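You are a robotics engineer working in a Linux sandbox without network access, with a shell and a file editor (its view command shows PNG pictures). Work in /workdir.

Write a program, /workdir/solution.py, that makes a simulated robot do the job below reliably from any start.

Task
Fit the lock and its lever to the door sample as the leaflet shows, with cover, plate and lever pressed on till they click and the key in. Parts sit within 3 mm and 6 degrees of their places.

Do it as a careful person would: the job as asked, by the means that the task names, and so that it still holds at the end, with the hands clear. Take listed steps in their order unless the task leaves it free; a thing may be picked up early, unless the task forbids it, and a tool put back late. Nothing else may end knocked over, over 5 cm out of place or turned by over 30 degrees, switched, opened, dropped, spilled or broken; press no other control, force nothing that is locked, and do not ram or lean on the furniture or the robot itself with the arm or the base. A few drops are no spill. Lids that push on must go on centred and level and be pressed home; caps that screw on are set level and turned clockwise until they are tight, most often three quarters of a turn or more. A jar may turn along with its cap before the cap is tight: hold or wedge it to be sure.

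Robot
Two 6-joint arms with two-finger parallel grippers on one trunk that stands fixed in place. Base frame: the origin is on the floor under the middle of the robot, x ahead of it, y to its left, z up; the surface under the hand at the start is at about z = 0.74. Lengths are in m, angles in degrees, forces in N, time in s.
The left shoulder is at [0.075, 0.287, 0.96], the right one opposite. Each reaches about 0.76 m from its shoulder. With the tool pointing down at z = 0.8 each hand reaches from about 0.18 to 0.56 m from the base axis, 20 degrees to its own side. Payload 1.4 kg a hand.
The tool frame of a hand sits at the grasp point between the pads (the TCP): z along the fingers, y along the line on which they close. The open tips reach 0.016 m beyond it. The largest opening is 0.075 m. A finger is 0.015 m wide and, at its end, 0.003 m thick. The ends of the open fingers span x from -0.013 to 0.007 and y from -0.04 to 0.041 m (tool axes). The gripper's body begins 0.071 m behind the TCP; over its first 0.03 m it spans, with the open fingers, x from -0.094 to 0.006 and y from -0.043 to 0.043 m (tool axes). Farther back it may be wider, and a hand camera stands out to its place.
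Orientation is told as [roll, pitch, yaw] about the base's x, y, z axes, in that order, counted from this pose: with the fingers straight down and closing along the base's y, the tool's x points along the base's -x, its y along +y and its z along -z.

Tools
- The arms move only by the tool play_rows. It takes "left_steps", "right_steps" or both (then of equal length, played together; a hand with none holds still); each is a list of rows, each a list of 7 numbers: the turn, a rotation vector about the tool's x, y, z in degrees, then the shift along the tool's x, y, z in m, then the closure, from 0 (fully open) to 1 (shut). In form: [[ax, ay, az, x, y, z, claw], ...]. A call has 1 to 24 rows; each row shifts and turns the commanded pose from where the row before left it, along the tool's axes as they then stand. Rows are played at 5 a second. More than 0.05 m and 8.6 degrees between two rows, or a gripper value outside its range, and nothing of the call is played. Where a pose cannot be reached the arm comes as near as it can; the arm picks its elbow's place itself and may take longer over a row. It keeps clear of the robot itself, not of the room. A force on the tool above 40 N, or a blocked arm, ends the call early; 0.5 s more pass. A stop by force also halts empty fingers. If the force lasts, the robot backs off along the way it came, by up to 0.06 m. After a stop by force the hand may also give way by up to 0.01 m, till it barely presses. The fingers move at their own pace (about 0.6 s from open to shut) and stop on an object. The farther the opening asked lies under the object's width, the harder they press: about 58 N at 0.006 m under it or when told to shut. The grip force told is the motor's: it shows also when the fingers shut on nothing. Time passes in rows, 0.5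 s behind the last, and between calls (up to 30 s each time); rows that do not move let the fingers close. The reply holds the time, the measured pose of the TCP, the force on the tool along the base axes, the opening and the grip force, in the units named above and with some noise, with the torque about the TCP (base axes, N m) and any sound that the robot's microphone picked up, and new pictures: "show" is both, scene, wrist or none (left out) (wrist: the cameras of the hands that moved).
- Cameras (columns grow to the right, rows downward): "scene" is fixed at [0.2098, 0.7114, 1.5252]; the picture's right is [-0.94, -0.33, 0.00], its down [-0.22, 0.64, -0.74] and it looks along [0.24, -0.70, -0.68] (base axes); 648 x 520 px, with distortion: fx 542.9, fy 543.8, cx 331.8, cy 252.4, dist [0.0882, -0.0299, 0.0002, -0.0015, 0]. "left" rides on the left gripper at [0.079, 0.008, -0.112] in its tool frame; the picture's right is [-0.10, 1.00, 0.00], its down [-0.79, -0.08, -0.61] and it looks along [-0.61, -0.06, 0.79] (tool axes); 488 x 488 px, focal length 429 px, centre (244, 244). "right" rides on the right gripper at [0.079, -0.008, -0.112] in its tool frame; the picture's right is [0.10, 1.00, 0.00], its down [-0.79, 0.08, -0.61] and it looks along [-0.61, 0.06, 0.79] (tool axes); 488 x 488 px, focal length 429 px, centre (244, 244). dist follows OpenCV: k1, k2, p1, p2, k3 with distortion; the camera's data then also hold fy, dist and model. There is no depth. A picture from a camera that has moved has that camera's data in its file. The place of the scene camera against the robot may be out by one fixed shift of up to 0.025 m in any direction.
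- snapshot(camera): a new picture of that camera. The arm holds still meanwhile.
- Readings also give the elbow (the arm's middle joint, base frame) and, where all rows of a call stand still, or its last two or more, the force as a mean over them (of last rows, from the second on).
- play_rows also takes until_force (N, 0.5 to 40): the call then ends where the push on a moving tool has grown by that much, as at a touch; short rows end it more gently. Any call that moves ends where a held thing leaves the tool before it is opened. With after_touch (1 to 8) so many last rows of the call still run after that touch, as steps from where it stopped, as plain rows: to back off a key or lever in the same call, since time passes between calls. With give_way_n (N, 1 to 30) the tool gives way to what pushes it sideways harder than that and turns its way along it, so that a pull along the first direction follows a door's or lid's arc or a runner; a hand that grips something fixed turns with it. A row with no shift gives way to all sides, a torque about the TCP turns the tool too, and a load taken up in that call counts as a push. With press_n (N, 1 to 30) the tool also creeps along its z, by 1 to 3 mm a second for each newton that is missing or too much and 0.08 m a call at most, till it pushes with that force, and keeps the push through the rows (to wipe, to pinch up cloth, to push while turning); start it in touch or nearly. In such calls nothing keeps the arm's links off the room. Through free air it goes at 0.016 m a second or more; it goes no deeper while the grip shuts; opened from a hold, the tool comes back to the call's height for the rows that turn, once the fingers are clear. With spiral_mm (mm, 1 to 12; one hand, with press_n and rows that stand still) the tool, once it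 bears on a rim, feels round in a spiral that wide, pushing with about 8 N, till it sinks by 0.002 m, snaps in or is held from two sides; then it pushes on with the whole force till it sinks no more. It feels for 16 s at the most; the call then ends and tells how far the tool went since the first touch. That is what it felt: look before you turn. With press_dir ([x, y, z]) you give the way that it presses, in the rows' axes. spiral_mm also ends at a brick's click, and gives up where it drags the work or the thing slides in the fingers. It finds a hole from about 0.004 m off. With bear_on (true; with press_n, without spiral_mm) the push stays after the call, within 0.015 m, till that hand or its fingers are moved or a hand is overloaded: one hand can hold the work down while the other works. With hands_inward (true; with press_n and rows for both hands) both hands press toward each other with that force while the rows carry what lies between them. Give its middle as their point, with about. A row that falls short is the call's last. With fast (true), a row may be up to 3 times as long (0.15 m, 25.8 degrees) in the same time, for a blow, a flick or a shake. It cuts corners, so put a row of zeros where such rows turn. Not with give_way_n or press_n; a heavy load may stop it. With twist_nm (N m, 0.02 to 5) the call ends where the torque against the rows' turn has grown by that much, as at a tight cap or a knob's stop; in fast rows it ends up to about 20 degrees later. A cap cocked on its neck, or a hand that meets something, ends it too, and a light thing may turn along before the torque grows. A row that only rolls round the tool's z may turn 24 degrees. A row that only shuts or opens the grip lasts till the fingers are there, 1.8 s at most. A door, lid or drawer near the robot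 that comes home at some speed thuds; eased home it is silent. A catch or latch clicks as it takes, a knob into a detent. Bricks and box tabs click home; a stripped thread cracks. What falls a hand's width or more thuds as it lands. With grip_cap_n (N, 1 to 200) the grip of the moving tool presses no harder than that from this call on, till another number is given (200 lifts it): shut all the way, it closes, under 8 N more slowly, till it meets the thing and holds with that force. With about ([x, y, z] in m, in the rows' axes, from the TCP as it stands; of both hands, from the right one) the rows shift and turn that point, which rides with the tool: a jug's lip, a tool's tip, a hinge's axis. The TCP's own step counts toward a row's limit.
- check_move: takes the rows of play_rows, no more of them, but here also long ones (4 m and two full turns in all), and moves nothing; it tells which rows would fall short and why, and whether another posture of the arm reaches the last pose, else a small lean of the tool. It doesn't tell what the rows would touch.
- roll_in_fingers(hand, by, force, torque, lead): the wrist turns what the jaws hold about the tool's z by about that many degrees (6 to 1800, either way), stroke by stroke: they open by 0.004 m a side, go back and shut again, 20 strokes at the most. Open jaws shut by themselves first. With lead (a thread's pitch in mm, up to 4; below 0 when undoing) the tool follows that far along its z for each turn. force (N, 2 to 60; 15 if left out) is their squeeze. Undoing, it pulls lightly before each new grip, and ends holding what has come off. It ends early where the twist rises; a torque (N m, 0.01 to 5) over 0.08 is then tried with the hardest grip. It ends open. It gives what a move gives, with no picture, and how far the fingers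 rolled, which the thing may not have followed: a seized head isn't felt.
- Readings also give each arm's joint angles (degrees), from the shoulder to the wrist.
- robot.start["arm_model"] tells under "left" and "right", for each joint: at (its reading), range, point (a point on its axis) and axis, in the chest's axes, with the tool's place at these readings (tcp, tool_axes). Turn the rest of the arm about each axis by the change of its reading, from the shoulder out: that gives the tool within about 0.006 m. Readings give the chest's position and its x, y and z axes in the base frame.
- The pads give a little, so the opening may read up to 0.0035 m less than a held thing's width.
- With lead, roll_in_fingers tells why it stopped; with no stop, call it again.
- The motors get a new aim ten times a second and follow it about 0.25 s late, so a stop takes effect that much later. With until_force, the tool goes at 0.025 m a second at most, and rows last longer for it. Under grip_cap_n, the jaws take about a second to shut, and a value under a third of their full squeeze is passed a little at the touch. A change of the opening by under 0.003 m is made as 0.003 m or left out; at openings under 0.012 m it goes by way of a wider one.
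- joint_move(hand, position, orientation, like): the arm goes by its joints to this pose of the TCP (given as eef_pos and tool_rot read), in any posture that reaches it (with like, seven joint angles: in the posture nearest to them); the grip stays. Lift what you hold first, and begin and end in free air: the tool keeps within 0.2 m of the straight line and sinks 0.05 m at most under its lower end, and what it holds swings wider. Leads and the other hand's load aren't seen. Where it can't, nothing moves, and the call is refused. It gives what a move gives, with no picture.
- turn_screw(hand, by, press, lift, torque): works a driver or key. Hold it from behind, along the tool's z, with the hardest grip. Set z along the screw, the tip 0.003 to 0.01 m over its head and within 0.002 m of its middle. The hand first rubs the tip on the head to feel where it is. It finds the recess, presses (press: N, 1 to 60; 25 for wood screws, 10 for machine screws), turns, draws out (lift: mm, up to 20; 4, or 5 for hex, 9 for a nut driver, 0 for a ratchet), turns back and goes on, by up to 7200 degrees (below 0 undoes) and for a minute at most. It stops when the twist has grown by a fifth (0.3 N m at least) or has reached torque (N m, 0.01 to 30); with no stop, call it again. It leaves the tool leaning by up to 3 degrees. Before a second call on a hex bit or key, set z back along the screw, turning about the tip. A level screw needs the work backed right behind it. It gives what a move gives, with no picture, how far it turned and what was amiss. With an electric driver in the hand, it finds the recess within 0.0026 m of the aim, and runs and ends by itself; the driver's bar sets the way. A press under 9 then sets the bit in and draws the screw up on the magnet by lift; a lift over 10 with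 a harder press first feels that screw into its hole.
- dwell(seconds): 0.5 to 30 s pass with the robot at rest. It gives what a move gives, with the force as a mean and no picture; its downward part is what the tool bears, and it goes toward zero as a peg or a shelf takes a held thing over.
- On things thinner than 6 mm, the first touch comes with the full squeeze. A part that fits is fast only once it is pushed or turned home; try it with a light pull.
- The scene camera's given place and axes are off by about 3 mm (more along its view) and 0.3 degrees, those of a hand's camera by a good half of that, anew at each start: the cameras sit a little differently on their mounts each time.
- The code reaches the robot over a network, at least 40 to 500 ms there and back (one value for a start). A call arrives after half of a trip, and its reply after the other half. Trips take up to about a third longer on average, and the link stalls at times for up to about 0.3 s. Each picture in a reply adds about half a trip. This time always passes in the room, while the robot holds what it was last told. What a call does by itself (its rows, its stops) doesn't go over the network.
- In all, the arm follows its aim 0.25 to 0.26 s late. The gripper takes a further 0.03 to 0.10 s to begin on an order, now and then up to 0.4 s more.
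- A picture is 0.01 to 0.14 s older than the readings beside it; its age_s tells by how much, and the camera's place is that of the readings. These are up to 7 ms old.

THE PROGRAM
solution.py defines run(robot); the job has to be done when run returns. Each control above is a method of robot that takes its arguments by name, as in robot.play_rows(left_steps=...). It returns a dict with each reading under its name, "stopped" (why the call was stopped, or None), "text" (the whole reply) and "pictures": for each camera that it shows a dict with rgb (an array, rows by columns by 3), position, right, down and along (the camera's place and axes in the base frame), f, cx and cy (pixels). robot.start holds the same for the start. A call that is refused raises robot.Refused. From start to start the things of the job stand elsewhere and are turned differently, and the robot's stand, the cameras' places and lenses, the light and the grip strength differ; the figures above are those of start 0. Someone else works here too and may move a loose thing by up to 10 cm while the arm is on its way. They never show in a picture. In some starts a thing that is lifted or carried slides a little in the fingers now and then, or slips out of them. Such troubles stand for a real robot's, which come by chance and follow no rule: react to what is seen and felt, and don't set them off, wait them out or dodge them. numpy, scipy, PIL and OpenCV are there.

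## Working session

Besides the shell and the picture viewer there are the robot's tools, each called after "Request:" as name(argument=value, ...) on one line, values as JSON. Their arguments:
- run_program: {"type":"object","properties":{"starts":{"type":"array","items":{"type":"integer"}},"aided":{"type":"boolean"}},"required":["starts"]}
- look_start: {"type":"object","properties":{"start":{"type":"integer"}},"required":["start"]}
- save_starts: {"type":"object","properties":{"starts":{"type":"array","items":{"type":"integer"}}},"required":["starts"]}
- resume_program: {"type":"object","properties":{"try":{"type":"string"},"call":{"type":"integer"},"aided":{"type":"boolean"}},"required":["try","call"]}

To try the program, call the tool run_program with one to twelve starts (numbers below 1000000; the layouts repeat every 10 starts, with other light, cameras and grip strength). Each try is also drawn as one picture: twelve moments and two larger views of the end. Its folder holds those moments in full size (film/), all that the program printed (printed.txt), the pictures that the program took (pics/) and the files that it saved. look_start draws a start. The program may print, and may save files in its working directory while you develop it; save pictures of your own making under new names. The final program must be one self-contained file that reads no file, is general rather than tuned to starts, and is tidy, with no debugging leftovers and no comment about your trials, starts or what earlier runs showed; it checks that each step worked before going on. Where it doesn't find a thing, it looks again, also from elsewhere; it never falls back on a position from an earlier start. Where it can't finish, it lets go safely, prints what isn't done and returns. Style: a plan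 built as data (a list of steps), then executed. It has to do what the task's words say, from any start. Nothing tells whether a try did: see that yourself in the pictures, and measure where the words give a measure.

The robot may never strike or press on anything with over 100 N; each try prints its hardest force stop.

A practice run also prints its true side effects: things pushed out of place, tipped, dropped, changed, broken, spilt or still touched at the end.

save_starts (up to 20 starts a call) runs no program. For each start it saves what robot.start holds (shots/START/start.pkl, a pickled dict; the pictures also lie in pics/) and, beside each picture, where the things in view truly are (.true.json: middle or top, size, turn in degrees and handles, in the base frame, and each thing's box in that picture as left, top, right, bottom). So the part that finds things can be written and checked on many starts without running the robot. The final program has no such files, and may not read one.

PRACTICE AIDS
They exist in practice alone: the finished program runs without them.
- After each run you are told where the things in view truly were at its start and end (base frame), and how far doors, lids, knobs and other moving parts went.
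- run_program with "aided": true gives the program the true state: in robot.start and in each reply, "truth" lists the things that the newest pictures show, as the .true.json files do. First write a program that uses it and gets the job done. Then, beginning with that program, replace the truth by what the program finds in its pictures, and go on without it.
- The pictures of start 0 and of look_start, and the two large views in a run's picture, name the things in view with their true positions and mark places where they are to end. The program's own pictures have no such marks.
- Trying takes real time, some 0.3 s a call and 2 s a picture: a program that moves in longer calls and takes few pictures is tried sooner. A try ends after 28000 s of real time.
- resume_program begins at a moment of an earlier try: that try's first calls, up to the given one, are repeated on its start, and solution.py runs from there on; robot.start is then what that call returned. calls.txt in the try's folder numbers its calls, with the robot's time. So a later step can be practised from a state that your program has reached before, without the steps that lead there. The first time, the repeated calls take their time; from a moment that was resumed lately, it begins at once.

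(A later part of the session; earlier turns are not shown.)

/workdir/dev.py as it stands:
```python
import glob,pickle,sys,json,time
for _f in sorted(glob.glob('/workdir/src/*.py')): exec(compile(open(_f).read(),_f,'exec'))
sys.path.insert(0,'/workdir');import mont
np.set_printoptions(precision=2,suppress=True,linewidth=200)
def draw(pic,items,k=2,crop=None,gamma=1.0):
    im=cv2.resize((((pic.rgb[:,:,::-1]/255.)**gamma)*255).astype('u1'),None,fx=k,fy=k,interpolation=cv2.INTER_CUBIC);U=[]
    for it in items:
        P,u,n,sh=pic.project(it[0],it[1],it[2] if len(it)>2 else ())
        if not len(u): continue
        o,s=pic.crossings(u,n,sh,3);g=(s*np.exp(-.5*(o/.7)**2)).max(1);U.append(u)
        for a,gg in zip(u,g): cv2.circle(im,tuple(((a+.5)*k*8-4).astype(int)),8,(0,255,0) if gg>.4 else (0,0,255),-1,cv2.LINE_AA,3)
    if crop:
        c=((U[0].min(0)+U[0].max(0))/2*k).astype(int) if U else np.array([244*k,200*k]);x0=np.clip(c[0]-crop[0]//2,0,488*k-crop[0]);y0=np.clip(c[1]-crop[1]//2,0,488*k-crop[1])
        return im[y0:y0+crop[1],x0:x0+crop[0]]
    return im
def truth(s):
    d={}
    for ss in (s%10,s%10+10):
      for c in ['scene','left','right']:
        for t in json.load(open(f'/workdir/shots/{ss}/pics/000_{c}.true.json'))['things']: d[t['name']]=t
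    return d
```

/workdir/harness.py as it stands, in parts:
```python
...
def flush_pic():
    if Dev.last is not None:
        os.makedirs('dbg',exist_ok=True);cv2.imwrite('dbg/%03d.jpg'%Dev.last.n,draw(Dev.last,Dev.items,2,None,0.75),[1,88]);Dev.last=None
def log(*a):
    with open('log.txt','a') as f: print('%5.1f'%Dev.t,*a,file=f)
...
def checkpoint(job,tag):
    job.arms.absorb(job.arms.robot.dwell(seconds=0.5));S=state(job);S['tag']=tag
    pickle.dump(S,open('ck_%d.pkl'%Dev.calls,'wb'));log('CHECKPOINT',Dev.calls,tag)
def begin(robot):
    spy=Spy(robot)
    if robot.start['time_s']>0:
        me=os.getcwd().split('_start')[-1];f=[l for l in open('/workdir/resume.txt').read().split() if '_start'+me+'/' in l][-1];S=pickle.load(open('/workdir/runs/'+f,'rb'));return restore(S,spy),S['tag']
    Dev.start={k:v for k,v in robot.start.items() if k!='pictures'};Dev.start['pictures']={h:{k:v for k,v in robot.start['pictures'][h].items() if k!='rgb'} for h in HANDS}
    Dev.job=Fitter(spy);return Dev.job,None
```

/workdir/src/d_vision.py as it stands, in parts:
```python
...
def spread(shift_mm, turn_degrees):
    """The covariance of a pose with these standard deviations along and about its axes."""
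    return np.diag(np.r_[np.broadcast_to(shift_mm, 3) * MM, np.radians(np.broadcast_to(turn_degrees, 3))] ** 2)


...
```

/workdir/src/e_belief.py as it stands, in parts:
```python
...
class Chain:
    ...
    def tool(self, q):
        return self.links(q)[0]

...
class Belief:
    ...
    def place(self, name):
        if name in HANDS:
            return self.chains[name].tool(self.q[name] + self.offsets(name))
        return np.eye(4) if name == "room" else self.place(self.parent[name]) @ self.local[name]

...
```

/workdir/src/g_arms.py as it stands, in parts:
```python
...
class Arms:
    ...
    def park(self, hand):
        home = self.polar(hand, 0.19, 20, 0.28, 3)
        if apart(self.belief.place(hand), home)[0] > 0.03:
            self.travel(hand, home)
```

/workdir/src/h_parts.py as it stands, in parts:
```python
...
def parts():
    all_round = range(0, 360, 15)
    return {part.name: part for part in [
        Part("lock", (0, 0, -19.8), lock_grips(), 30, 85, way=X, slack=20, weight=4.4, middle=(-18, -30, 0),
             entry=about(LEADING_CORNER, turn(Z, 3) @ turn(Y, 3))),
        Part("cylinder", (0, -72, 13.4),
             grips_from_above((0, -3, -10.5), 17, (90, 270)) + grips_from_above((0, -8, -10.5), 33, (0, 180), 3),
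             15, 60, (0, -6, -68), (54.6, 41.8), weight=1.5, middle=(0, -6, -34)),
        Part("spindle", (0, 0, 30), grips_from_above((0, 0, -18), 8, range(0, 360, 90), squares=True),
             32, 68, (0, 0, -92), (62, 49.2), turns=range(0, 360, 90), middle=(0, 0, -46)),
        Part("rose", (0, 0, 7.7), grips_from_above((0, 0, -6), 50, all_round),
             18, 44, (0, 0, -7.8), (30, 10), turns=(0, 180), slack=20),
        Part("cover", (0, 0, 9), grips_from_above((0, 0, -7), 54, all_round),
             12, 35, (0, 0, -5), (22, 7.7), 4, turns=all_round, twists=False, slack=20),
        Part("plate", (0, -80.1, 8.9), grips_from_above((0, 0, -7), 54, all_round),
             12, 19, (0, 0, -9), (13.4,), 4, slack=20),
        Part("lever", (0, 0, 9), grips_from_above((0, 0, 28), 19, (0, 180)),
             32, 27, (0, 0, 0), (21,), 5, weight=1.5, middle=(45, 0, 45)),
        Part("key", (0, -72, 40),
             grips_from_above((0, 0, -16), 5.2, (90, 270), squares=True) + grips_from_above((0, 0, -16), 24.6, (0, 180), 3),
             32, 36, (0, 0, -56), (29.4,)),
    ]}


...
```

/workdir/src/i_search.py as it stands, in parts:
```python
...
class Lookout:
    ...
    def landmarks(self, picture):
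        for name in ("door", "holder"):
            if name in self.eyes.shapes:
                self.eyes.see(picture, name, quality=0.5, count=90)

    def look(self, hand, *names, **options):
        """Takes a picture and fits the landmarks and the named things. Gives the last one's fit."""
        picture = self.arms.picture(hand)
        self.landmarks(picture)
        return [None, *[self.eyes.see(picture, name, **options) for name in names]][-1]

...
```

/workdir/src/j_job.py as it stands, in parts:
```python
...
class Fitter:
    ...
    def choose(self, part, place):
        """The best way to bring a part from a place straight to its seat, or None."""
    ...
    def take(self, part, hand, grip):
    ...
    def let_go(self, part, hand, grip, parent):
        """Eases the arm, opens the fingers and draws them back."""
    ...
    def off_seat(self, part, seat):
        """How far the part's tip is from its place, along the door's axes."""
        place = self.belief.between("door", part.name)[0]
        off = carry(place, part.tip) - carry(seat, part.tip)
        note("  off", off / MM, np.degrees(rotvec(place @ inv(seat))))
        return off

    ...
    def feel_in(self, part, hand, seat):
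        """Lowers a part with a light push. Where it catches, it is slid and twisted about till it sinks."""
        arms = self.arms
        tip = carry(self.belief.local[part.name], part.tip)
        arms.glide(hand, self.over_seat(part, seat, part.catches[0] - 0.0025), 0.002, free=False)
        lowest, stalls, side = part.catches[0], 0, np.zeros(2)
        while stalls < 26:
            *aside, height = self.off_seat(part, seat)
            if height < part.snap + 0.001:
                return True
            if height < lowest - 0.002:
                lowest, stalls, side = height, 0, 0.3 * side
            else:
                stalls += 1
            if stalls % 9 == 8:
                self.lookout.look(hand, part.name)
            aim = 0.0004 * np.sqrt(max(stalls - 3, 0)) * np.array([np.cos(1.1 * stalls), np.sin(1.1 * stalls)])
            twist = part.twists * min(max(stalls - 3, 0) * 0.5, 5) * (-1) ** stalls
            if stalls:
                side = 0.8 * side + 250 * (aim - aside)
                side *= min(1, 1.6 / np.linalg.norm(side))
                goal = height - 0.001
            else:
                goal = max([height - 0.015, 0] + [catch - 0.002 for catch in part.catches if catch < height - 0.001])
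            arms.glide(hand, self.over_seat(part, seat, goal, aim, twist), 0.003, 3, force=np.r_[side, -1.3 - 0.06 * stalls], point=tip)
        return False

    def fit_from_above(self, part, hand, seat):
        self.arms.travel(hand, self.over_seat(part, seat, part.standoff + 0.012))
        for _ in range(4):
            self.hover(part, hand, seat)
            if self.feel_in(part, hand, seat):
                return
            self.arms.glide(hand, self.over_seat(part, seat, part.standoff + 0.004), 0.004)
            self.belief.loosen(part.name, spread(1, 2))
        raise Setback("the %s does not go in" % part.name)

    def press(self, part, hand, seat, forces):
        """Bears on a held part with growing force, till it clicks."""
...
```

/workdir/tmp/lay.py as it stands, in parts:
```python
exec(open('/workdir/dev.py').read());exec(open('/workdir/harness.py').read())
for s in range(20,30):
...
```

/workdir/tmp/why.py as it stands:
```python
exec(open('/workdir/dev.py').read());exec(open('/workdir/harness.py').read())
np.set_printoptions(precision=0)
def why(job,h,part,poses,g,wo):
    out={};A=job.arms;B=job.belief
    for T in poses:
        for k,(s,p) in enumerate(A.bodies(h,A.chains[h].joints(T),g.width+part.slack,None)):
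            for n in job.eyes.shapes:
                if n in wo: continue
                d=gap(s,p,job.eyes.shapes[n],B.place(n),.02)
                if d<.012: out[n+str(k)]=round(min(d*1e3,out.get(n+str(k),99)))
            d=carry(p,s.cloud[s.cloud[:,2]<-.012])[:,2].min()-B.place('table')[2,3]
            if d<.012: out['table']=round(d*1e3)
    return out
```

```bash
cd /workdir; cat runs/022_start29/log.txt
```

```text
  0.0 right 13.828548323851168 [ 0.    1.74 -9.85] 0.017
139.4   pic 15 r cylinder 0.65/136 s8 [ 0.1  3.3 -3.   0.6  0.4 -0.3]
139.4   settle [ -0.3   2.9 -13.6] [-0.8 -0.5 -0.1]
141.6   settle [-1.5  0.8 -2.3] [-0.1 -0.6 -0. ]
141.6   pic 16 r cylinder 0.61/136 s5 [-0.8  0.3 -0.6  0.3  0.3 -0.3]
143.8   settle [ 2.1  1.3 -4.5] [-0.2  0.3 -0. ]
145.1   settle [1.2 1.2 0.1] [-0.3  0.5 -0. ]
145.1   pic 17 r cylinder 0.66/136 s4 [ 0.1  0.2 -1.3  0.3  0.  -0.1]
145.1   settle [ 0.9  1.  -0.6] [-0.2  0.2 -0.1]
147.2 closed 16.099999999999998 17.0 58.1
148.9 weight 3.2092167625082357
148.9   pic 18 r cylinder 0.63/99 s3 [ 1.2 -0.6 -2.5  1.  -0.5  0. ]
148.9 in hand [ 1.9 -0.1 -2.8  0.3 -0.8  0.1]
161.2   pic 19 r door 0.70/85/0.80 s14 [-1.   5.6  1.1  0.4 -0.8  0.4]
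161.2   pic 19 r cylinder 0.69/99 s5 [ 0.   0.7  0.5 -0.2 -0.  -0.1]
161.2   settle [ 1.1 -0.3 -7.9] [-0.1  0.  -0. ]
163.1   settle [-0.5  1.  -1.6] [-0.1 -0.1  0. ]
164.2   settle [ 0.5 -0.7 -0.3] [ 0.1 -0.1 -0. ]
164.2   pic 20 r door 0.68/82/0.85 s16 [-1.7  6.6  1.1  0.2 -0.6  0.4]
164.2   pic 20 r cylinder 0.64/99 s1 [ 0.1  0.2  0.1 -0.   0.1 -0.1]
164.2   settle [ 1.3 -1.8 -4. ] [ 0.2 -0.1 -0. ]
165.9   settle [-1.9 -1.6  2.5] [ 0.4 -0.2  0.1]
167.1   settle [0.6 0.  1.3] [-0.   0.1 -0.2]
167.1   pic 21 r door 0.65/81/0.80 s15 [-1.7  6.5  1.4  0.3 -0.6  0.5]
167.1   pic 21 r cylinder 0.70/99 s3 [-0.   0.3  0.3 -0.   0.1  0.1]
167.1   settle [ 1.2 -1.  -0.1] [-0.   0.1 -0.2]
169.4   off [-0.4 -0.7 53.6] [ 0.1 -0.1 -0. ]
170.8   off [-1.4 -0.4 53.4] [-0.1  0.1  0.1]
172.1   off [ 1.2 -0.5 53.1] [ 0.1 -0.2 -0.2]
173.4   off [ 1.4  1.1 53.8] [ 0.1 -0.3 -0. ]
174.7   off [ 0.2 -0.7 53.5] [-0.1 -0.   0.2]
176.1   off [-0.2 -0.6 53.9] [-0.  0. -1.]
177.4   off [-0.  -0.1 53.9] [-0.   0.   1.4]
178.7   off [-0.2  1.7 53.4] [ 0.1  0.1 -2. ]
178.7   pic 22 r cylinder 0.69/99 s2 [-0.   0.2  0.2 -0.1  0.1  0.1]
180.7   off [-2.5  0.2 53. ] [-0.2  0.2  2.6]
182.2   off [-0.6 -0.8 54.1] [ 0.1 -0.2 -2.9]
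183.8   off [ 1.1 -2.2 53.4] [-0.1 -0.1  3.1]
185.5   off [ 2.1  0.9 54.6] [ 0.2  0.  -3.7]
187.2   off [ 0.6 -0.6 53.1] [-0.   0.   4.2]
188.9   off [-0.   2.7 53.8] [ 0.2 -0.1 -4.8]
190.7   off [-2.   0.8 53. ] [0.1 0.  5.1]
192.4   off [-0.2 -0.5 52.9] [ 0.2 -0.2 -4.9]
194.3   off [ 1.  -1.1 52.9] [-0.  -0.1  4.5]
194.3   pic 23 r door 0.67/75/0.82 s8 [-0.7  3.7 -0.4 -0.1 -0.6  0.3]
194.3   pic 23 r cylinder 0.69/99 s5 [-0.   0.1  0.2 -0.3  0.1  0. ]
196.6   off [ 0.5  0.1 53.8] [ 0.2  0.  -4.8]
198.3   off [ 0.3  0.  52.9] [-0.1  0.3  4.7]
200.1   off [ 0.2  3.1 53.3] [ 0.3  0.1 -4.6]
201.8   off [-1.2  0.2 53. ] [-0.1 -0.2  4.8]
203.5   off [ 0.5 -1.3 53.5] [ 0.2 -0.3 -5. ]
205.3   off [ 0.3 -1.3 53. ] [0.  0.1 4.7]
207.1   off [ 0.1  0.7 53. ] [ 0.3  0.4 -5. ]
208.9   off [-0.3  1.6 52.4] [ 0.  -0.1  4.7]
211.2   off [ 1.7  0.8 52.7] [ 0.5 -1.   0.3]
212.5   off [-1.1 -0.5 53.3] [ 0.2 -0.1  0.1]
213.8   off [-2.6 -1.  54. ] [-0.   0.5 -0. ]
215.2   off [ 2.6  2.  53.8] [ 0.2 -0.3 -0. ]
216.7   off [ 1.  -2.4 53.4] [-0.2 -0.3  0.4]
218.1   off [ 0.6  0.  54. ] [-0.1 -0.1 -0.9]
219.4   off [ 0.   0.4 53.7] [ 0.1 -0.2  1.3]
220.8   off [-0.4  1.8 54.6] [ 0.3  0.  -1.8]
220.8   pic 24 r cylinder 0.67/99 s10 [-0.  -0.   0.2 -0.4  0.1  0.2]
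222.8   off [-2.1 -0.9 53.7] [-0.3  0.3  2.5]
224.3   off [-1.5 -0.7 54. ] [ 0.2 -0.  -3. ]
226.0   off [ 0.9 -1.4 53.4] [-0.2 -0.1  3.5]
227.8   off [ 2.3  0.1 53.8] [ 0.2 -0.1 -3.9]
229.8   off [ 2.6  0.4 54. ] [-0.1 -0.3  4.3]
231.6   off [-1.6  3.1 54. ] [ 0.2  0.  -4.8]
233.3   off [-2.2  1.1 52.8] [-0.1 -0.   5. ]
235.1   off [ 0.4 -1.5 53.1] [-0.1 -0.1 -5. ]
236.8   off [-0.5 -1.5 52.7] [ 0.2 -0.   4.8]
236.8   pic 25 r door 0.68/74/0.80 s7 [-1.4  3.6 -1.  -0.2 -0.5  0.3]
236.8   pic 25 r cylinder 0.65/100 s8 [ 0.   0.   0.2 -0.4  0.1 -0.1]
239.1   off [ 0.7  0.6 53.5] [ 0.3  0.  -4.9]
240.9   off [ 0.9  1.  53. ] [-0.   0.2  4.6]
242.7   off [ 0.6  3.1 53.3] [ 0.4 -0.3 -5. ]
244.4   off [-1.2  0.4 52.8] [ 0.1 -0.2  4.9]
246.2   off [ 0.4 -1.3 53.4] [ 0.1 -0.6 -5.2]
247.9   off [ 0.4 -1.5 52.5] [-0.1 -0.1  4.8]
249.6   off [ 0.1  0.8 53.1] [ 0.   0.3 -5. ]
251.4   off [-0.4  1.8 52.6] [0.1 0.3 4.8]
253.1   off [ 0.8  2.1 53.3] [ 0.2 -0.4 -4.9]
253.1   pic 26 r cylinder 0.66/100 s12 [-0.1  0.   0.4 -0.4  0.1  0.1]
256.9   pic 27 r door 0.68/80/0.84 s8 [-0.7  5.3  1.3  0.1 -0.7  0.3]
256.9   pic 27 r cylinder 0.69/105 s2 [ 0.5 -0.4 -0.5 -0.3  0.6 -2.2]
256.9   settle [ 1.  -1.7 -1. ] [0.3 0.  2.4]
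258.7   settle [ 1.   1.3 -0.1] [-0.3  0.   0.1]
258.7   pic 28 r door 0.70/82/0.82 s10 [-0.7  4.6 -0.1 -0.1 -0.8  0.3]
258.7   pic 28 r cylinder 0.68/106 s1 [ 0.  -0.  -0.2 -0.1 -0.  -0.2]
258.7   settle [ 0.8  0.8 -4.2] [-0.3 -0.   0.3]
260.4   settle [-2.5 -1.   2.3] [ 0.1 -0.1  0. ]
261.6   settle [ 0.5 -0.3 -0.1] [-0.   0.  -0.2]
261.6   pic 29 r door 0.69/80/0.78 s12 [-1.8  6.3  0.2  0.  -0.7  0.4]
261.6   pic 29 r cylinder 0.68/107 s1 [ 0.  -0.1 -0.2  0.  -0.1 -0.1]
261.6   settle [ 0.8 -0.7 -1.5] [-0.1  0.1 -0.1]
264.1   off [ 2.3 -0.4 55.9] [ 0.1 -0.4 -0.1]
265.5   off [-4.6 -0.9 53.5] [-0.2  0.8  0.1]
267.2   off [ 5.2 -0.3 53. ] [ 0.2 -0.8 -0.4]
268.8   off [-1.3  1.7 52.8] [0.3 0.3 0.1]
270.1   off [ 0.1 -0.8 52.9] [0.1 0.  0.2]
271.5   off [-0.   0.2 52.9] [ 0.2  0.2 -1. ]
272.8   off [ 0.  -1.1 52.2] [-0.   0.2  1.4]
274.9   off [ 0.5  1.1 52.9] [ 0.4 -0.8  0.2]
276.3   off [ 0.  -0.7 52.7] [-0.1 -0.2 -0. ]
277.7   off [-0.1 -0.3 52.8] [ 0.   0.1 -0.1]
279.0   off [ 0.1 -0.2 52.8] [ 0.   0.1 -0.2]
280.4   off [ 0.1 -0.5 52.5] [0.  0.  0.6]
281.7   off [ 0.4 -0.4 53. ] [ 0.   0.2 -0.8]
283.0   off [-0.  -0.  52.6] [-0.   0.   1.4]
284.4   off [ 0.   1.9 53.8] [ 0.2 -0.2 -2.1]
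284.4   pic 30 r cylinder 0.69/106 s2 [ 0.  -0.2  0.  -0.   0.1 -0.1]
286.3   off [ 0.2 -0.6 52.7] [-0.1 -0.2  2.1]
287.8   off [-0.5  0.2 52.8] [ 0.   0.2 -2.8]
289.4   off [-0.2 -1.3 52.3] [-0.2  0.2  3.2]
291.1   off [ 0.2 -0.1 52.8] [ 0.1  0.2 -3.8]
293.0   off [ 0.7 -0.3 52.4] [-0.2  0.3  4.3]
294.9   off [ 1.1  1.8 52.9] [ 0.1  0.1 -5.1]
296.6   off [-0.4  0.4 53.1] [-0.1 -0.1  4.8]
298.4   off [-0.5 -0.7 52.9] [ 0.   0.2 -4.9]
300.1   off [-0.7 -1.6 52.2] [0.1 0.4 4.9]
300.1   pic 31 r cylinder 0.70/106 s1 [-0.  -0.   0.1 -0.1  0.1 -0.1]
302.2   off [ 0.4  0.4 52.9] [-0.   0.5 -5. ]
304.1   off [ 2.5  1.  52.8] [-0.  -0.2  4.7]
305.9   off [ 0.1  2.7 53.2] [ 0.1  0.1 -4.7]
307.6   off [-2.   0.5 53. ] [0.2 0.1 5. ]
309.3   off [ 0.1 -1.8 52.8] [-0.1 -0.3 -5.3]
311.1   off [ 0.9 -1.3 52.7] [-0.1  0.   4.9]
312.8   off [-0.2  0.4 52.6] [ 0.1  0.4 -4.9]
314.5   off [-0.1  0.9 52.5] [ 0.1 -0.1  4.9]
316.2   off [ 0.2  1.8 52.7] [ 0.3 -0.1 -4.8]
316.2   pic 32 r cylinder 0.70/107 s6 [-0.   0.1  0.  -0.3  0.1  0. ]
319.9   pic 33 r door 0.71/82/0.84 s11 [-0.8  5.1  0.4 -0.  -0.9  0.3]
319.9   pic 33 r cylinder 0.69/106 s0 [-0.   0.2  0.2 -0.4 -0.1 -0. ]
319.9   settle [-0.  -1.2 -1.8] [ 0.1 -0.4  0.1]
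321.7   settle [-0.   1.4 -3. ] [-0.1  0.2  0.1]
322.8   settle [-0.1 -0.2  1. ] [0.1 0.1 0.1]
322.8   pic 34 r door 0.72/80/0.88 s7 [-1.1  5.3  0.8  0.1 -0.7  0.4]
322.8   pic 34 r cylinder 0.68/106 s0 [-0.   0.1  0.2 -0.  -0.   0. ]
322.8   settle [ 0.9 -1.2 -2.5] [0.1 0.1 0.1]
324.5   settle [ 0.9 -0.5 -1. ] [-0.1 -0.1 -0.3]
324.5   pic 35 r door 0.73/81/0.87 s7 [-1.2  5.5  0.6  0.1 -0.6  0.4]
324.5   pic 35 r cylinder 0.68/106 s0 [-0.   0.1  0.1 -0.  -0.   0. ]
324.5   settle [ 0.4 -1.1 -2.1] [ 0.  -0.1 -0.2]
326.2   settle [-0.4  0.5 -0.4] [-0.1 -0.1 -0.1]
327.9   off [ 0.4  0.3 53.3] [ 0.2 -0.1 -0.3]
329.3   off [ 0.3  0.1 52.9] [ 0.1 -0.3 -0.2]
330.6   off [-0.  -0.  52.8] [ 0.1 -0.1 -0.3]
331.9   off [ 0.1  0.3 53. ] [ 0.1 -0.2 -0.2]
333.2   off [ 0.6 -0.9 52.8] [ 0.  -0.2  0.1]
334.7   off [ 0.2 -0.4 52.7] [ 0.1 -0.2 -1.1]
336.1   off [-0.2  1.5 53.4] [-0.1  0.   1.2]
337.6   off [-0.3  1.5 53.6] [-0.  -0.2 -1.8]
337.6   pic 36 r door 0.67/77/0.76 s9 [-1.7  5.9  0.2 -0.  -0.7  0.5]
337.6   pic 36 r cylinder 0.69/106 s3 [ 0.  -0.1 -0.1 -0.2  0.1  0. ]
339.8   off [-1.  -0.6 52.3] [-0.1  0.1  2. ]
341.9   off [ 0.3  1.5 52.4] [ 0.5 -0.4 -0.1]
343.3   off [-0.  -0.7 52.7] [ 0.2  0.1 -0.3]
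344.6   off [-0.   0.9 53.5] [ 0.3 -0.2 -0.1]
345.9   off [-0.   0.1 53. ] [ 0.2 -0.2 -0.1]
347.3   off [-0.  -0.4 52.9] [ 0.1 -0.1  0.2]
348.6   off [ 0.1  0.2 53. ] [ 0.2 -0.  -0.8]
349.9   off [ 0.4  0.1 52.7] [-0.2 -0.1  1.3]
351.3   off [ 0.2  1.1 53.1] [ 0.1 -0.1 -1.8]
351.3   pic 37 r door 0.69/76/0.82 s9 [-1.4  5.6 -0.1 -0.1 -0.8  0.4]
351.3   pic 37 r cylinder 0.69/106 s5 [-0.   0.   0.1 -0.3  0.1  0.1]
353.4   off [-0.3  0.1 52.8] [-0.1 -0.1  2. ]
354.9   off [ 0.1 -0.4 53.3] [ 0.2 -0.1 -3. ]
356.6   off [ 0.7 -0.3 53.3] [ 0.  -0.3  3.3]
358.4   off [-0.5  0.3 53.1] [-0.   0.3 -3.9]
360.1   off [ 0.2  0.  52.5] [-0.1  0.2  4.1]
361.9   off [ 0.5  2.  52.7] [ 0.4 -0.3 -5. ]
363.7   off [-1.   0.9 53. ] [ 0. -0.  5.]
365.5   off [-0.3 -0.8 52.8] [-0.1 -0.1 -5.2]
367.3   off [ 0.8 -1.4 52.4] [-0.  -0.2  4.8]
367.3   pic 38 r door 0.71/74/0.86 s10 [-1.   3.5 -1.4 -0.3 -0.8  0.2]
367.3   pic 38 r cylinder 0.70/106 s5 [ 0.   0.   0.1 -0.3  0.1  0.1]
369.5   off [-0.2  0.3 52.7] [ 0.3  0.1 -5.2]
371.4   off [-0.2  0.5 52.2] [-0.1  0.1  4.8]
373.1   off [ 1.6  2.4 53.3] [ 0.1 -0.3 -5.1]
374.9   off [-1.5  0.9 52.9] [ 0.2 -0.1  4.7]
376.6   off [ 0.1 -1.6 52.7] [-0.1 -0.  -5.1]
378.4   off [ 0.5 -1.4 52.4] [-0.   0.1  4.7]
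380.1   off [ 0.2  1.3 52.9] [ 0.3  0.2 -4.8]
381.8   off [ 0.1  0.4 52.6] [-0.   0.2  4.3]
383.5   off [ 0.6  3.1 53.2] [ 0.5 -0.5 -4.9]
383.5   pic 39 r door 0.67/77/0.77 s8 [-2.5  6.2 -0.5 -0.  -0.5  0.5]
383.5   pic 39 r cylinder 0.67/106 s9 [ 0.1 -0.3 -0.1 -0.2  0.2 -0. ]
387.4   pic 40 r door 0.70/77/0.85 s8 [-0.9  4.6  0.5  0.1 -0.8  0.3]
387.4   pic 40 r cylinder 0.69/105 s0 [ 0.  -0.  -0.1 -0.5 -0.   0.3]
387.4   settle [-0.4 -2.2  2.9] [ 0.5 -0.3 -0. ]
389.1   settle [-0.1  1.9 -0.4] [-0.3 -0.   0.1]
390.3   settle [-0.1 -0.6 -0.5] [-0.2 -0.  -0. ]
390.3   pic 41 r door 0.71/79/0.89 s8 [-0.6  4.4 -0.1 -0.1 -0.8  0.2]
390.3   pic 41 r cylinder 0.70/106 s0 [ 0.  -0.1 -0.1  0.1  0.  -0.1]
390.3   settle [ 0.2 -1.7 -3.3] [0.  0.1 0.1]
392.1   settle [ 1.3  2.8 -3.3] [-0.5  0.2  0. ]
393.2   settle [-1.1 -1.1  3.2] [ 0.1 -0.   0.1]
394.4   pic 42 r door 0.71/82/0.83 s9 [-1.9  6.3 -0.3 -0.1 -0.7  0.5]
394.4   pic 42 r cylinder 0.68/106 s0 [-0.   0.   0.1 -0.   0.  -0. ]
394.4   settle [ 2.1 -0.2 -2.1] [-0.1 -0.  -0.2]
396.1   settle [-0.3 -0.2 -0.6] [ 0.1 -0.  -0.1]
397.8   off [ 0.5 -0.2 55.2] [-0.  -0.1  0.1]
399.2   off [-1.   0.8 54. ] [-0.1  0.1  0. ]
400.5   off [-0.7 -1.1 53.2] [-0.1  0.2 -0.2]
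401.9   off [-0.6 -0.2 53.1] [-0.1  0.2 -0.1]
403.2   off [-0.5 -0.9 53.1] [-0.1  0.1  0.1]
404.5   off [ 2.8  0.1 53.7] [ 0.1 -0.5 -1. ]
405.9   off [ 0.7  0.3 52.9] [-0.1 -0.1  1.4]
407.2   off [ 0.6  2.1 53.6] [ 0.2 -0.2 -2. ]
407.2   pic 43 r door 0.68/77/0.76 s10 [-2.4  7.1 -0.   0.1 -0.7  0.5]
407.2   pic 43 r cylinder 0.70/106 s2 [-0.1  0.1  0.2 -0.1  0.1 -0. ]
409.4   off [-2.  -0.3 52.3] [-0.3  0.3  2.3]
411.5   off [-0.   1.3 52.3] [ 0.4 -0.6  0.1]
412.9   off [-0.2 -0.5 52.9] [ 0.1 -0.2 -0.2]
414.2   off [-0.6 -0.9 52.6] [ 0.   0.3 -0.2]
415.6   off [-0.2  0.9 52.7] [ 0.   0.2 -0.1]
416.9   off [ 0.6 -0.8 53. ] [-0.1 -0.   0.1]
418.4   off [ 0.7 -0.5 53.8] [ 0.2 -0.1 -1.2]
419.7   off [-0.3  0.9 52.7] [-0.2 -0.1  1.6]
421.2   off [-0.2  1.8 53.1] [ 0.1 -0.2 -1.8]
421.2   pic 44 r door 0.69/78/0.83 s9 [-1.7  6.2  0.  -0.1 -0.7  0.4]
421.2   pic 44 r cylinder 0.68/106 s2 [-0.   0.   0.1 -0.2  0.   0. ]
423.4   off [ 0.5 -0.6 53.5] [-0.2 -0.3  2.1]
424.9   off [-0.5  0.2 53.4] [-0.1  0.  -2.7]
426.6   off [-0.4 -1.8 52.3] [-0.1  0.   3.4]
428.3   off [-0.6  0.8 52.6] [ 0.2  0.3 -3.7]
430.1   off [ 0.8 -0.3 52.6] [-0.2 -0.1  4.2]
431.9   off [ 1.3  1.4 53.3] [ 0.1 -0.4 -5. ]
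433.6   off [-1.7  0.6 52.6] [-0.3  0.   5. ]
435.4   off [-0.4 -0.4 53. ] [ 0.  -0.1 -4.6]
437.1   off [ 0.4 -1.1 52.7] [ 0.  -0.4  4.9]
437.1   pic 45 r door 0.71/75/0.83 s6 [-1.3  3.6 -1.  -0.2 -0.6  0.3]
437.1   pic 45 r cylinder 0.69/105 s3 [ 0.  -0.1  0.1 -0.2  0.  -0.1]
439.4   off [-0.4 -0.2 52.8] [-0.   0.3 -4.8]
441.1   off [ 0.7  0.3 53.1] [-0.1 -0.2  4.9]
442.8   off [ 0.5  3.1 53.5] [ 0.2 -0.3 -4.8]
444.5   off [-1.2  0.8 53.2] [-0.2 -0.2  4.8]
446.3   off [-0.  -2.1 52.8] [-0.1 -0.2 -4.8]
448.0   off [ 0.1 -1.4 52.4] [ 0.1 -0.1  4.8]
449.8   off [ 0.   1.9 53.7] [ 0.3  0.1 -4.7]
451.5   off [ 0.3 -0.3 52.2] [-0.3  0.   4.6]
453.4   off [-0.4  3.2 52.7] [ 0.2 -0.3 -4.9]
453.4   pic 46 r door 0.68/78/0.79 s7 [-2.6  6.5 -0.3  0.  -0.5  0.5]
453.4   pic 46 r cylinder 0.67/106 s5 [ 0.  -0.1  0.  -0.3  0.1  0. ]
```

View /workdir/runs/022_start29/dbg/023.jpg

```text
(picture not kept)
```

```bash
cd /workdir
ls runs/022_start29 | head -20
```

```text
calls.txt
dbg
film
film.png
log.txt
pics
printed.txt
raw
solution.py
```

```bash
cd /workdir && sed -i 's/self.eyes.see(picture, name, quality=0.5, count=90)/self.eyes.see(picture, name, quality=0.5, count=45)/' src/i_search.py && sed -i 's/side = 0.8 \* side + 250 \* (aim - aside)/side = 0.8 * side + 140 * (aim - aside)/; s/for _ in range(4):\n            self.hover/X/' src/j_job.py && python - <<'E'
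p='/workdir/src/j_job.py';s=open(p).read()
s=s.replace("        for _ in range(4):\n            self.hover","        for _ in range(2):\n            self.hover")
open(p,'w').write(s)
E
```

```text
(no output)
```

Request:
resume_program(try="020_start29", call=55)

```text
start 29: the program ran to its end; ended at 194 s after 36 calls; force stops 0; side effects: none; picture: runs/023_start29/film.png
truly, at the start (base frame, m): mortise lock middle [0.617, 0.296, 0.771], turned -73.0 degrees; lock cylinder middle [0.466, -0.273, 0.774], turned 47.0 degrees; square spindle middle [0.42, -0.342, 0.791], turned -94.0 degrees; handle rose middle [0.489, -0.362, 0.769], turned -94.0 degrees; door key middle [0.411, -0.476, 0.772], turned -94.0 degrees; rose cover middle [0.346, 0.144, 0.745], turned -120.0 degrees; keyhole plate middle [0.362, 0.005, 0.744], turned -51.0 degrees; door lever middle [0.527, -0.485, 0.798], turned -94.0 degrees; fittings holder middle [0.455, -0.419, 0.768], turned -94.0 degrees
truly, at the end (base frame, m): mortise lock middle [0.509, -0.055, 0.786], turned -90.0 degrees; lock cylinder middle [0.53, -0.106, 0.786], turned -90.0 degrees; square spindle middle [0.42, -0.342, 0.791], turned -94.0 degrees; handle rose middle [0.489, -0.362, 0.769], turned -94.0 degrees; door key middle [0.411, -0.476, 0.772], turned -94.0 degrees; rose cover middle [0.346, 0.144, 0.745], turned -120.0 degrees; keyhole plate middle [0.362, 0.005, 0.744], turned -51.0 degrees; door lever middle [0.527, -0.485, 0.798], turned -94.0 degrees; door lock leaflet middle [0.776, -0.123, 0.873], turned -107.0 degrees; fittings holder middle [0.455, -0.419, 0.768], turned -94.0 degrees; drain grate middle [0.431, 0.485, 0.76], turned -90.0 degrees; grate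 rest middle [0.431, 0.485, 0.749], turned -90.0 degrees; dip tube middle [0.535, 0.482, 0.761], turned -90.0 degrees; drain frame middle [0.435, 0.615, 0.76], turned -90.0 degrees; lock rest middle [0.628, 0.3, 0.752], turned -73.0 degrees
```

```bash
cd /workdir; grep -v settle runs/023_start29/log.txt | head -60
```

```text
  0.0 right 13.828548323851168 [ 0.    1.74 -9.85] 0.017
139.3   pic 15 r cylinder 0.64/136 s9 [ 0.3  2.9 -3.2  0.7  0.4 -0.3]
141.4   pic 16 r cylinder 0.62/135 s3 [-0.5  0.  -0.7  0.2  0.2 -0. ]
144.9   pic 17 r cylinder 0.65/136 s5 [ 0.2 -0.1 -1.4  0.3  0.1  0. ]
148.2 closed 16.099999999999998 17.0 58.3
149.9 weight 2.9031694635834286
149.9   pic 18 r cylinder 0.65/99 s0 [ 0.2  0.1 -0.8  0.2  0.2  0. ]
149.9 in hand [ 1.1 -0.1 -0.6 -0.3 -0.2 -0.1]
161.1   pic 19 r door 0.64/89/0.69 s17 [-1.2  5.6  0.5  0.2 -0.9  0.4]
161.1   pic 19 r cylinder 0.65/98 s4 [ 0.1  0.1  0.6  0.2 -0.1 -0.3]
163.1   pic 20 r door 0.67/78/0.79 s6 [-0.7  0.8 -0.6 -0.1 -0.4  0.1]
163.1   pic 20 r cylinder 0.69/97 s1 [ 0.1  0.2  0.2  0.  -0.  -0.2]
164.8   pic 21 r door 0.67/76/0.74 s4 [-0.1  0.7 -0.1 -0.1 -0.3 -0. ]
164.8   pic 21 r cylinder 0.68/97 s1 [ 0.1  0.1  0.1 -0.  -0.1 -0.2]
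167.2   off [-1.8  0.8 54.8] [0.1 0.3 0.2]
168.5   off [-1.1 -0.5 54.3] [0.1 0.2 0. ]
169.9   off [-1.4  0.6 54.3] [0.1 0.2 0.1]
171.2   off [-0.9 -0.8 53.9] [ 0.1  0.2 -0.1]
172.5   off [ 1.4  0.2 53.1] [ 0.2 -0.3  0.4]
173.9   off [ 0.8 -0.8 50.7] [-0.3 -0.1 -0.6]
175.8   off [ 0.8 -1.2 38.7] [-0.3 -0.  -0.1]
178.2   off [ 0.4 -1.3 21.2] [-0.3  0.1 -0.1]
180.6   off [ 0.3 -1.   3.2] [-0.3  0.1 -0. ]
182.1   off [ 0.2 -1.  -0.6] [-0.4  0.2  0.2]
182.1   off [ 0.2 -1.  -0.6] [-0.4  0.2  0.2]
183.7   press 2
183.7   off [ 0.1 -0.7 -0.7] [-0.4  0.1 -0. ]
185.3   press 3
185.3   off [ 0.3 -1.2 -1. ] [-0.4  0.1 -0. ]
186.8   press 4
186.8   off [ 0.2 -1.9 -1.2] [-0.3 -0.  -0.1]
192.0   pic 22 r door 0.64/76/0.64 s4 [ 0.2 -0.9 -0.  -0.1 -0.4 -0.2]
192.0   pic 22 r cylinder 0.64/85 s5 [-0.4 -1.2 -2.8 -0.8  1.3 -0.7]
192.0   off [-0.7 -2.4 -2.7] [-0.6  0.9 -0.6]
193.9 CALL 91 dwell {'seconds': 0.5} F [0.9, 0.4, -0.4] 
193.9 CHECKPOINT 91 cylinder
```

```bash
cd /workdir && sed -i 's/weight=1.5, middle=(0, -6, -34)/weight=2.3, middle=(0, -6, -34)/' src/h_parts.py && echo 023_start29/ck_91.pkl >> resume.txt && cat > solution.py <<'E'
exec(open('/workdir/dev.py').read());exec(open('/workdir/harness.py').read())
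def run(robot):
  job,tag=begin(robot);A=job.arms;B=job.belief
  names=list(job.parts)
  B.put(tag,'door',job.parts[tag].seat,spread(.4,.5))
  try:
   for name in names[names.index(tag)+1:][:2]:
    part=job.parts[name];c=job.choose(part,B.place(name));h=c.hand;log('PART',name,h,c.cost,c.grip.tool[:3,2]*10,c.grip.width)
    A.park(HANDS[h=='left'])
    job.take(part,c.hand,c.grip)
    try: job.fit_from_above(part,h,c.goal)
    except Setback as e: log('SETBACK',e);break
    job.press(part,h,c.goal,(4,8,12,16,20,25,30) if part.snap else (2,3));job.off_seat(part,c.goal)
    job.let_go(part,h,c.grip,'door')
    B.put(name,'door',c.goal,spread((.3,.3,3),.5));job.lookout.look(h,name);job.off_seat(part,c.goal)
    checkpoint(job,name)
  finally: flush_pic()
E
```

```text
(no output)
```

Request:
resume_program(try="023_start29", call=91)

```text
start 29: the program ran to its end; ended at 352 s after 100 calls; force stops 0; side effects: dl spindle is still touched; picture: runs/024_start29/film.png
truly, at the start (base frame, m): mortise lock middle [0.617, 0.296, 0.771], turned -73.0 degrees; lock cylinder middle [0.466, -0.273, 0.774], turned 47.0 degrees; square spindle middle [0.42, -0.342, 0.791], turned -94.0 degrees; handle rose middle [0.489, -0.362, 0.769], turned -94.0 degrees; door key middle [0.411, -0.476, 0.772], turned -94.0 degrees; rose cover middle [0.346, 0.144, 0.745], turned -120.0 degrees; keyhole plate middle [0.362, 0.005, 0.744], turned -51.0 degrees; door lever middle [0.527, -0.485, 0.798], turned -94.0 degrees; fittings holder middle [0.455, -0.419, 0.768], turned -94.0 degrees
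truly, at the end (base frame, m): mortise lock middle [0.509, -0.055, 0.786], turned -90.0 degrees; lock cylinder middle [0.53, -0.105, 0.786], turned -90.0 degrees; square spindle middle [0.529, -0.026, 0.861], turned -91.0 degrees; handle rose middle [0.489, -0.362, 0.769], turned -94.0 degrees; door key middle [0.411, -0.476, 0.772], turned -94.0 degrees; rose cover middle [0.346, 0.144, 0.745], turned -120.0 degrees; keyhole plate middle [0.362, 0.005, 0.744], turned -51.0 degrees; door lever middle [0.527, -0.485, 0.798], turned -94.0 degrees; door lock leaflet middle [0.776, -0.123, 0.873], turned -107.0 degrees; drain grate middle [0.431, 0.485, 0.76], turned -90.0 degrees; grate rest middle [0.431, 0.485, 0.749], turned -90.0 degrees; lock rest middle [0.628, 0.3, 0.752], turned -73.0 degrees; dip tube middle [0.535, 0.482, 0.761], turned -90.0 degrees; drain frame middle [0.435, 0.615, 0.76], turned -90.0 degrees; fittings holder middle [0.455, -0.419, 0.768], turned -94.0 degrees
```

```bash
cd /workdir; grep -v settle runs/024_start29/log.txt | head -90
```

```text
  0.0 PART spindle right 12.928218801057488 [ 5.74  0.   -8.19] 0.008
201.5   pic 23 r door 0.60/46 s13 [ 2.9 -5.2 -4.4 -0.3  0.3 -0.6]
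201.5   pic 23 r holder 0.71/59 s18 [ 1.6  1.2 -1.4  0.4  0.5  0.6]
201.5   pic 23 r spindle 0.73/73 s1 [-0.2 -0.3 -0.4  0.2 -1.   0.4]
203.7   pic 24 r door 0.71/42 s0 [0.  0.1 0.1 0.1 0.  0. ]
203.7   pic 24 r holder 0.79/90/0.95 s4 [ 0.6  0.2 -0.9  0.1  0.1  0.3]
203.7   pic 24 r spindle 0.75/79 s1 [-0.4 -0.1  0.2 -0.   0.3  0.1]
207.1   pic 25 r door 0.74/42 s1 [-0.2  0.5  0.3  0.1 -0.   0.1]
207.1   pic 25 r holder 0.80/118/0.95 s1 [-0.3  0.4 -0.3  0.1 -0.   0.2]
207.1   pic 25 r spindle 0.75/79 s1 [-0.4  0.1  0.2 -0.1 -0.   0.1]
209.3 closed 7.0 8.0 57.7
211.6 weight 0.25695324978408113
211.6   pic 26 r door 0.66/47 s1 [ 0.3 -0.   0.5 -0.  -0.1  0.1]
211.6   pic 26 r holder 0.68/55 s3 [-0.   0.5 -0.1  0.   0.   0.2]
211.6   pic 26 r spindle 0.85/69 s1 [-0.5 -0.8  0.4 -0.   0.3  0.1]
211.6 in hand [ 0.2 -0.1  0.5  0.3 -0.4  0.3]
216.7   pic 27 r door 0.77/58 s11 [ 0.   3.2  3.1  0.8 -0.4  0.1]
216.7   pic 27 r spindle 0.92/69 s1 [-0.3 -0.1  0.1 -0.1 -0.1 -0.1]
218.6   pic 28 r door 0.75/62/0.73 s6 [-0.3 -0.3  0.8  0.3 -0.1  0.2]
218.6   pic 28 r spindle 0.92/69 s3 [-0.4 -0.   0.1 -0.1 -0.4  0. ]
220.3   pic 29 r door 0.77/66/0.88 s4 [-0.7  0.1  0.4  0.2 -0.1  0.1]
220.3   pic 29 r spindle 0.92/69 s1 [-0.1 -0.   0.1 -0.  -0.2 -0. ]
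226.3   off [ 0.1  1.9 59.8] [ 0.2 -0.1  0.2]
228.7   off [-1.3 -0.4 42.8] [-0.3  0.4 -0.2]
231.1   off [-1.6 -1.  23.3] [-0.4  0.4 -0.1]
233.4   off [-3.2 -0.1  7.4] [-0.6  0.7  0.2]
235.1   off [-1.3 -0.8  6.8] [-0.5  0.5  0.3]
236.5   off [-1.2 -0.5  7.5] [-0.4  0.3  0.2]
237.8   off [-0.6 -0.7  8. ] [-0.2  0.1  0. ]
239.1   off [-1.  -0.7  7.6] [-0.3  0.2  0. ]
240.5   off [-0.9 -0.5  7.7] [-0.4  0.2  0.5]
241.8   off [-1.2 -0.6  7.5] [-0.3  0.3 -0.8]
243.2   off [-0.6 -1.   7.8] [-0.6  0.1  1.1]
244.5   off [-2.3  1.   7.5] [-0.5  0.4 -1.6]
244.5   pic 30 r door 0.80/122/0.91 s7 [-1.4  0.9  0.1  0.3 -0.1 -0. ]
246.7   off [ 0.5 -1.6  7.8] [-0.8 -0.3  2.1]
248.2   off [-0.8  0.1  7.1] [-0. -0. -3.]
249.9   off [ 0.6 -1.4  8.1] [-0.1 -0.4  3.5]
251.6   off [-1.7  0.3  7.2] [-0.   0.4 -3.6]
253.4   off [ 0.5 -1.3  7.9] [-0.7 -0.1  4.1]
255.1   off [-2.1  0.8  7.1] [-0.6  0.5 -4.4]
256.8   off [-0.2 -1.3  7.3] [-0.6 -0.3  4.4]
258.5   off [-1.7  0.7  7.3] [-0.1  0.  -4.8]
260.4   off [-0.1 -1.9  7.5] [-0.7  0.   4.5]
260.4   pic 31 r door 0.79/114/0.91 s6 [ 0.2 -1.8  0.3  0.2  0.  -0.1]
262.7   off [-1.3  0.9  6.8] [-0.5  0.4 -4.5]
264.5   off [ 0.2 -0.5  7.1] [-0.9  0.2  4.3]
266.2   off [-1.7  2.1  6.9] [-0.3  0.3 -4.3]
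268.0   off [0.1 0.  7.3] [-0.2 -0.3  4.8]
269.8   off [-1.3  1.   6.8] [ 0.   0.3 -4.7]
271.5   off [ 0.6 -1.   7.5] [-0.4  0.1  4.8]
273.2   off [-1.1  0.3  6.4] [-0.5  0.6 -4.5]
275.0   off [ 0.3 -1.   7.1] [-1.   0.   4.3]
276.8   off [-1.7  2.   6.8] [-0.2  0.2 -4.5]
276.8   pic 32 r door 0.78/127/0.89 s2 [-1.3  1.8 -0.4  0.1  0.1  0.2]
283.4   pic 33 r door 0.78/67/0.88 s2 [ 1.4 -0.7  1.2  0.  -0.2 -0. ]
283.4   pic 33 r spindle 0.92/69 s0 [-0.5 -0.1  0.2 -0.  -0.3 -0.5]
287.4   pic 34 r door 0.78/69/0.85 s6 [ 1.2 -1.6  0.2 -0.  -0.1 -0.2]
287.4   pic 34 r spindle 0.90/69 s0 [-0.2  0.   0.1 -0.  -0.1  0.4]
291.5   pic 35 r door 0.77/60 s3 [ 0.7 -0.7 -0.1  0.   0.1 -0. ]
291.5   pic 35 r spindle 0.93/69 s1 [-0.1 -0.   0.  -0.  -0.1  0.1]
295.1   off [ 0.6 -1.6 57.3] [-0.  -0.1 -0.2]
297.0   off [-2.7  0.4 43.2] [0.  0.6 0.3]
299.4   off [-2.8 -0.1 24.1] [0.  0.5 0.2]
301.8   off [-3.2  0.2  7.2] [-0.1  0.8 -0.1]
303.5   off [-2.3 -0.3  6.6] [-0.2  0.1  0. ]
305.0   off [-1.6 -0.4  7.3] [-0.2  0.2  0.1]
306.4   off [-1.7 -0.7  6.9] [-0.3  0.3  0.1]
307.7   off [-1.5 -0.3  7. ] [-0.3  0.2  0. ]
309.0   off [-1.6 -0.6  6.7] [-0.3  0.2  0.2]
310.4   off [-1.3 -0.5  6.8] [-0.2  0.2 -0.8]
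311.7   off [-0.4 -0.9  7.4] [-0.5  0.2  1.5]
313.0   off [-1.5  1.6  7.3] [ 0.1  0.4 -1.7]
313.0   pic 36 r door 0.76/122/0.89 s3 [-0.9  0.6 -0.1  0.1  0.   0.1]
315.1   off [ 0.5 -0.8  7.5] [-0.3 -0.   1.7]
316.6   off [-0.8  0.6  6.9] [ 0.3 -0.1 -2.9]
318.2   off [ 0.5 -1.1  7.1] [-0.1 -0.1  3.3]
319.9   off [-0.9  0.4  6.9] [-0.1  0.3 -3.9]
321.6   off [ 0.4 -1.2  7.1] [-0.4  0.1  4.1]
323.4   off [-1.7  1.4  6.7] [-0.2  0.1 -4.3]
325.1   off [ 0.3 -0.4  7.2] [-0.1 -0.2  4.7]
326.9   off [-1.1  1.3  6.9] [ 0.3 -0.2 -4.9]
328.7   off [ 0.2 -1.4  6.5] [-0.  -0.1  4.9]
328.7   pic 37 r door 0.78/113/0.91 s2 [ 0.2 -2.  -0.3 -0.1  0.  -0.2]
331.0   off [-0.1  0.6  6.7] [-0.2  0.3 -4.3]
332.9   off [-0.3  0.2  6.8] [-0.1  0.1  4.7]
334.6   off [-1.1  2.1  6.9] [-0.1  0.2 -4.5]
336.4   off [0.3 0.2 7.6] [ 0.  -0.3  4.8]
338.1   off [-0.6  0.5  6.6] [ 0.3  0.1 -4.5]
339.8   off [ 0.3 -0.5  7.2] [-0.1 -0.   5. ]
```

```bash
cd /workdir && python - <<'E'
p='/workdir/src/h_parts.py';s=open(p).read()
s=s.replace('"cylinder", (0, -72, 13.4)','"cylinder", (0, -72, 14)').replace("(54.6, 41.8)","(54, 41.2)")
s=s.replace('"spindle", (0, 0, 30)','"spindle", (0, 0, 38)').replace("32, 68, (0, 0, -92), (62, 49.2)","32, 60, (0, 0, -92), (54, 41.2)")
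s=s.replace("18, 44, (0, 0, -7.8), (30, 10)","18, 52, (0, 0, -7.8), (38, 10)")
s=s.replace("12, 35, (0, 0, -5), (22, 7.7)","12, 43, (0, 0, -5), (30, 7.7)")
s=s.replace("12, 19, (0, 0, -9), (13.4,)","12, 20, (0, 0, -9), (14,)")
s=s.replace("32, 27, (0, 0, 0), (21,)","32, 35, (0, 0, 0), (29,)")
s=s.replace("(29.4,)","(30,)")
open(p,'w').write(s)
p='/workdir/src/j_job.py';s=open(p).read()
s=s.replace("if height < part.snap + 0.001:","if height < part.snap + 0.0015:").replace("while stalls < 26:","while stalls < 18:")
open(p,'w').write(s)
E
```

```text
(no output)
```

Request:
resume_program(try="023_start29", call=91)

```text
start 29: the program ran to its end; ended at 290 s after 61 calls; force stops 0; side effects: none; picture: runs/025_start29/film.png
truly, at the start (base frame, m): mortise lock middle [0.617, 0.296, 0.771], turned -73.0 degrees; lock cylinder middle [0.466, -0.273, 0.774], turned 47.0 degrees; square spindle middle [0.42, -0.342, 0.791], turned -94.0 degrees; handle rose middle [0.489, -0.362, 0.769], turned -94.0 degrees; door key middle [0.411, -0.476, 0.772], turned -94.0 degrees; rose cover middle [0.346, 0.144, 0.745], turned -120.0 degrees; keyhole plate middle [0.362, 0.005, 0.744], turned -51.0 degrees; door lever middle [0.527, -0.485, 0.798], turned -94.0 degrees; fittings holder middle [0.455, -0.419, 0.768], turned -94.0 degrees
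truly, at the end (base frame, m): mortise lock middle [0.509, -0.055, 0.786], turned -90.0 degrees; lock cylinder middle [0.53, -0.106, 0.786], turned -90.0 degrees; square spindle middle [0.53, -0.025, 0.798], turned -90.0 degrees; handle rose middle [0.53, -0.025, 0.806], turned -89.0 degrees; door key middle [0.411, -0.477, 0.772], turned -94.0 degrees; rose cover middle [0.346, 0.144, 0.745], turned -120.0 degrees; keyhole plate middle [0.362, 0.005, 0.744], turned -51.0 degrees; door lever middle [0.527, -0.485, 0.798], turned -94.0 degrees; door lock leaflet middle [0.776, -0.123, 0.873], turned -107.0 degrees; drain grate middle [0.431, 0.485, 0.76], turned -90.0 degrees; lock rest middle [0.628, 0.3, 0.752], turned -73.0 degrees; grate rest middle [0.431, 0.485, 0.749], turned -90.0 degrees; dip tube middle [0.535, 0.482, 0.761], turned -90.0 degrees; fittings holder middle [0.455, -0.419, 0.768], turned -94.0 degrees; drain frame middle [0.435, 0.615, 0.76], turned -90.0 degrees
```

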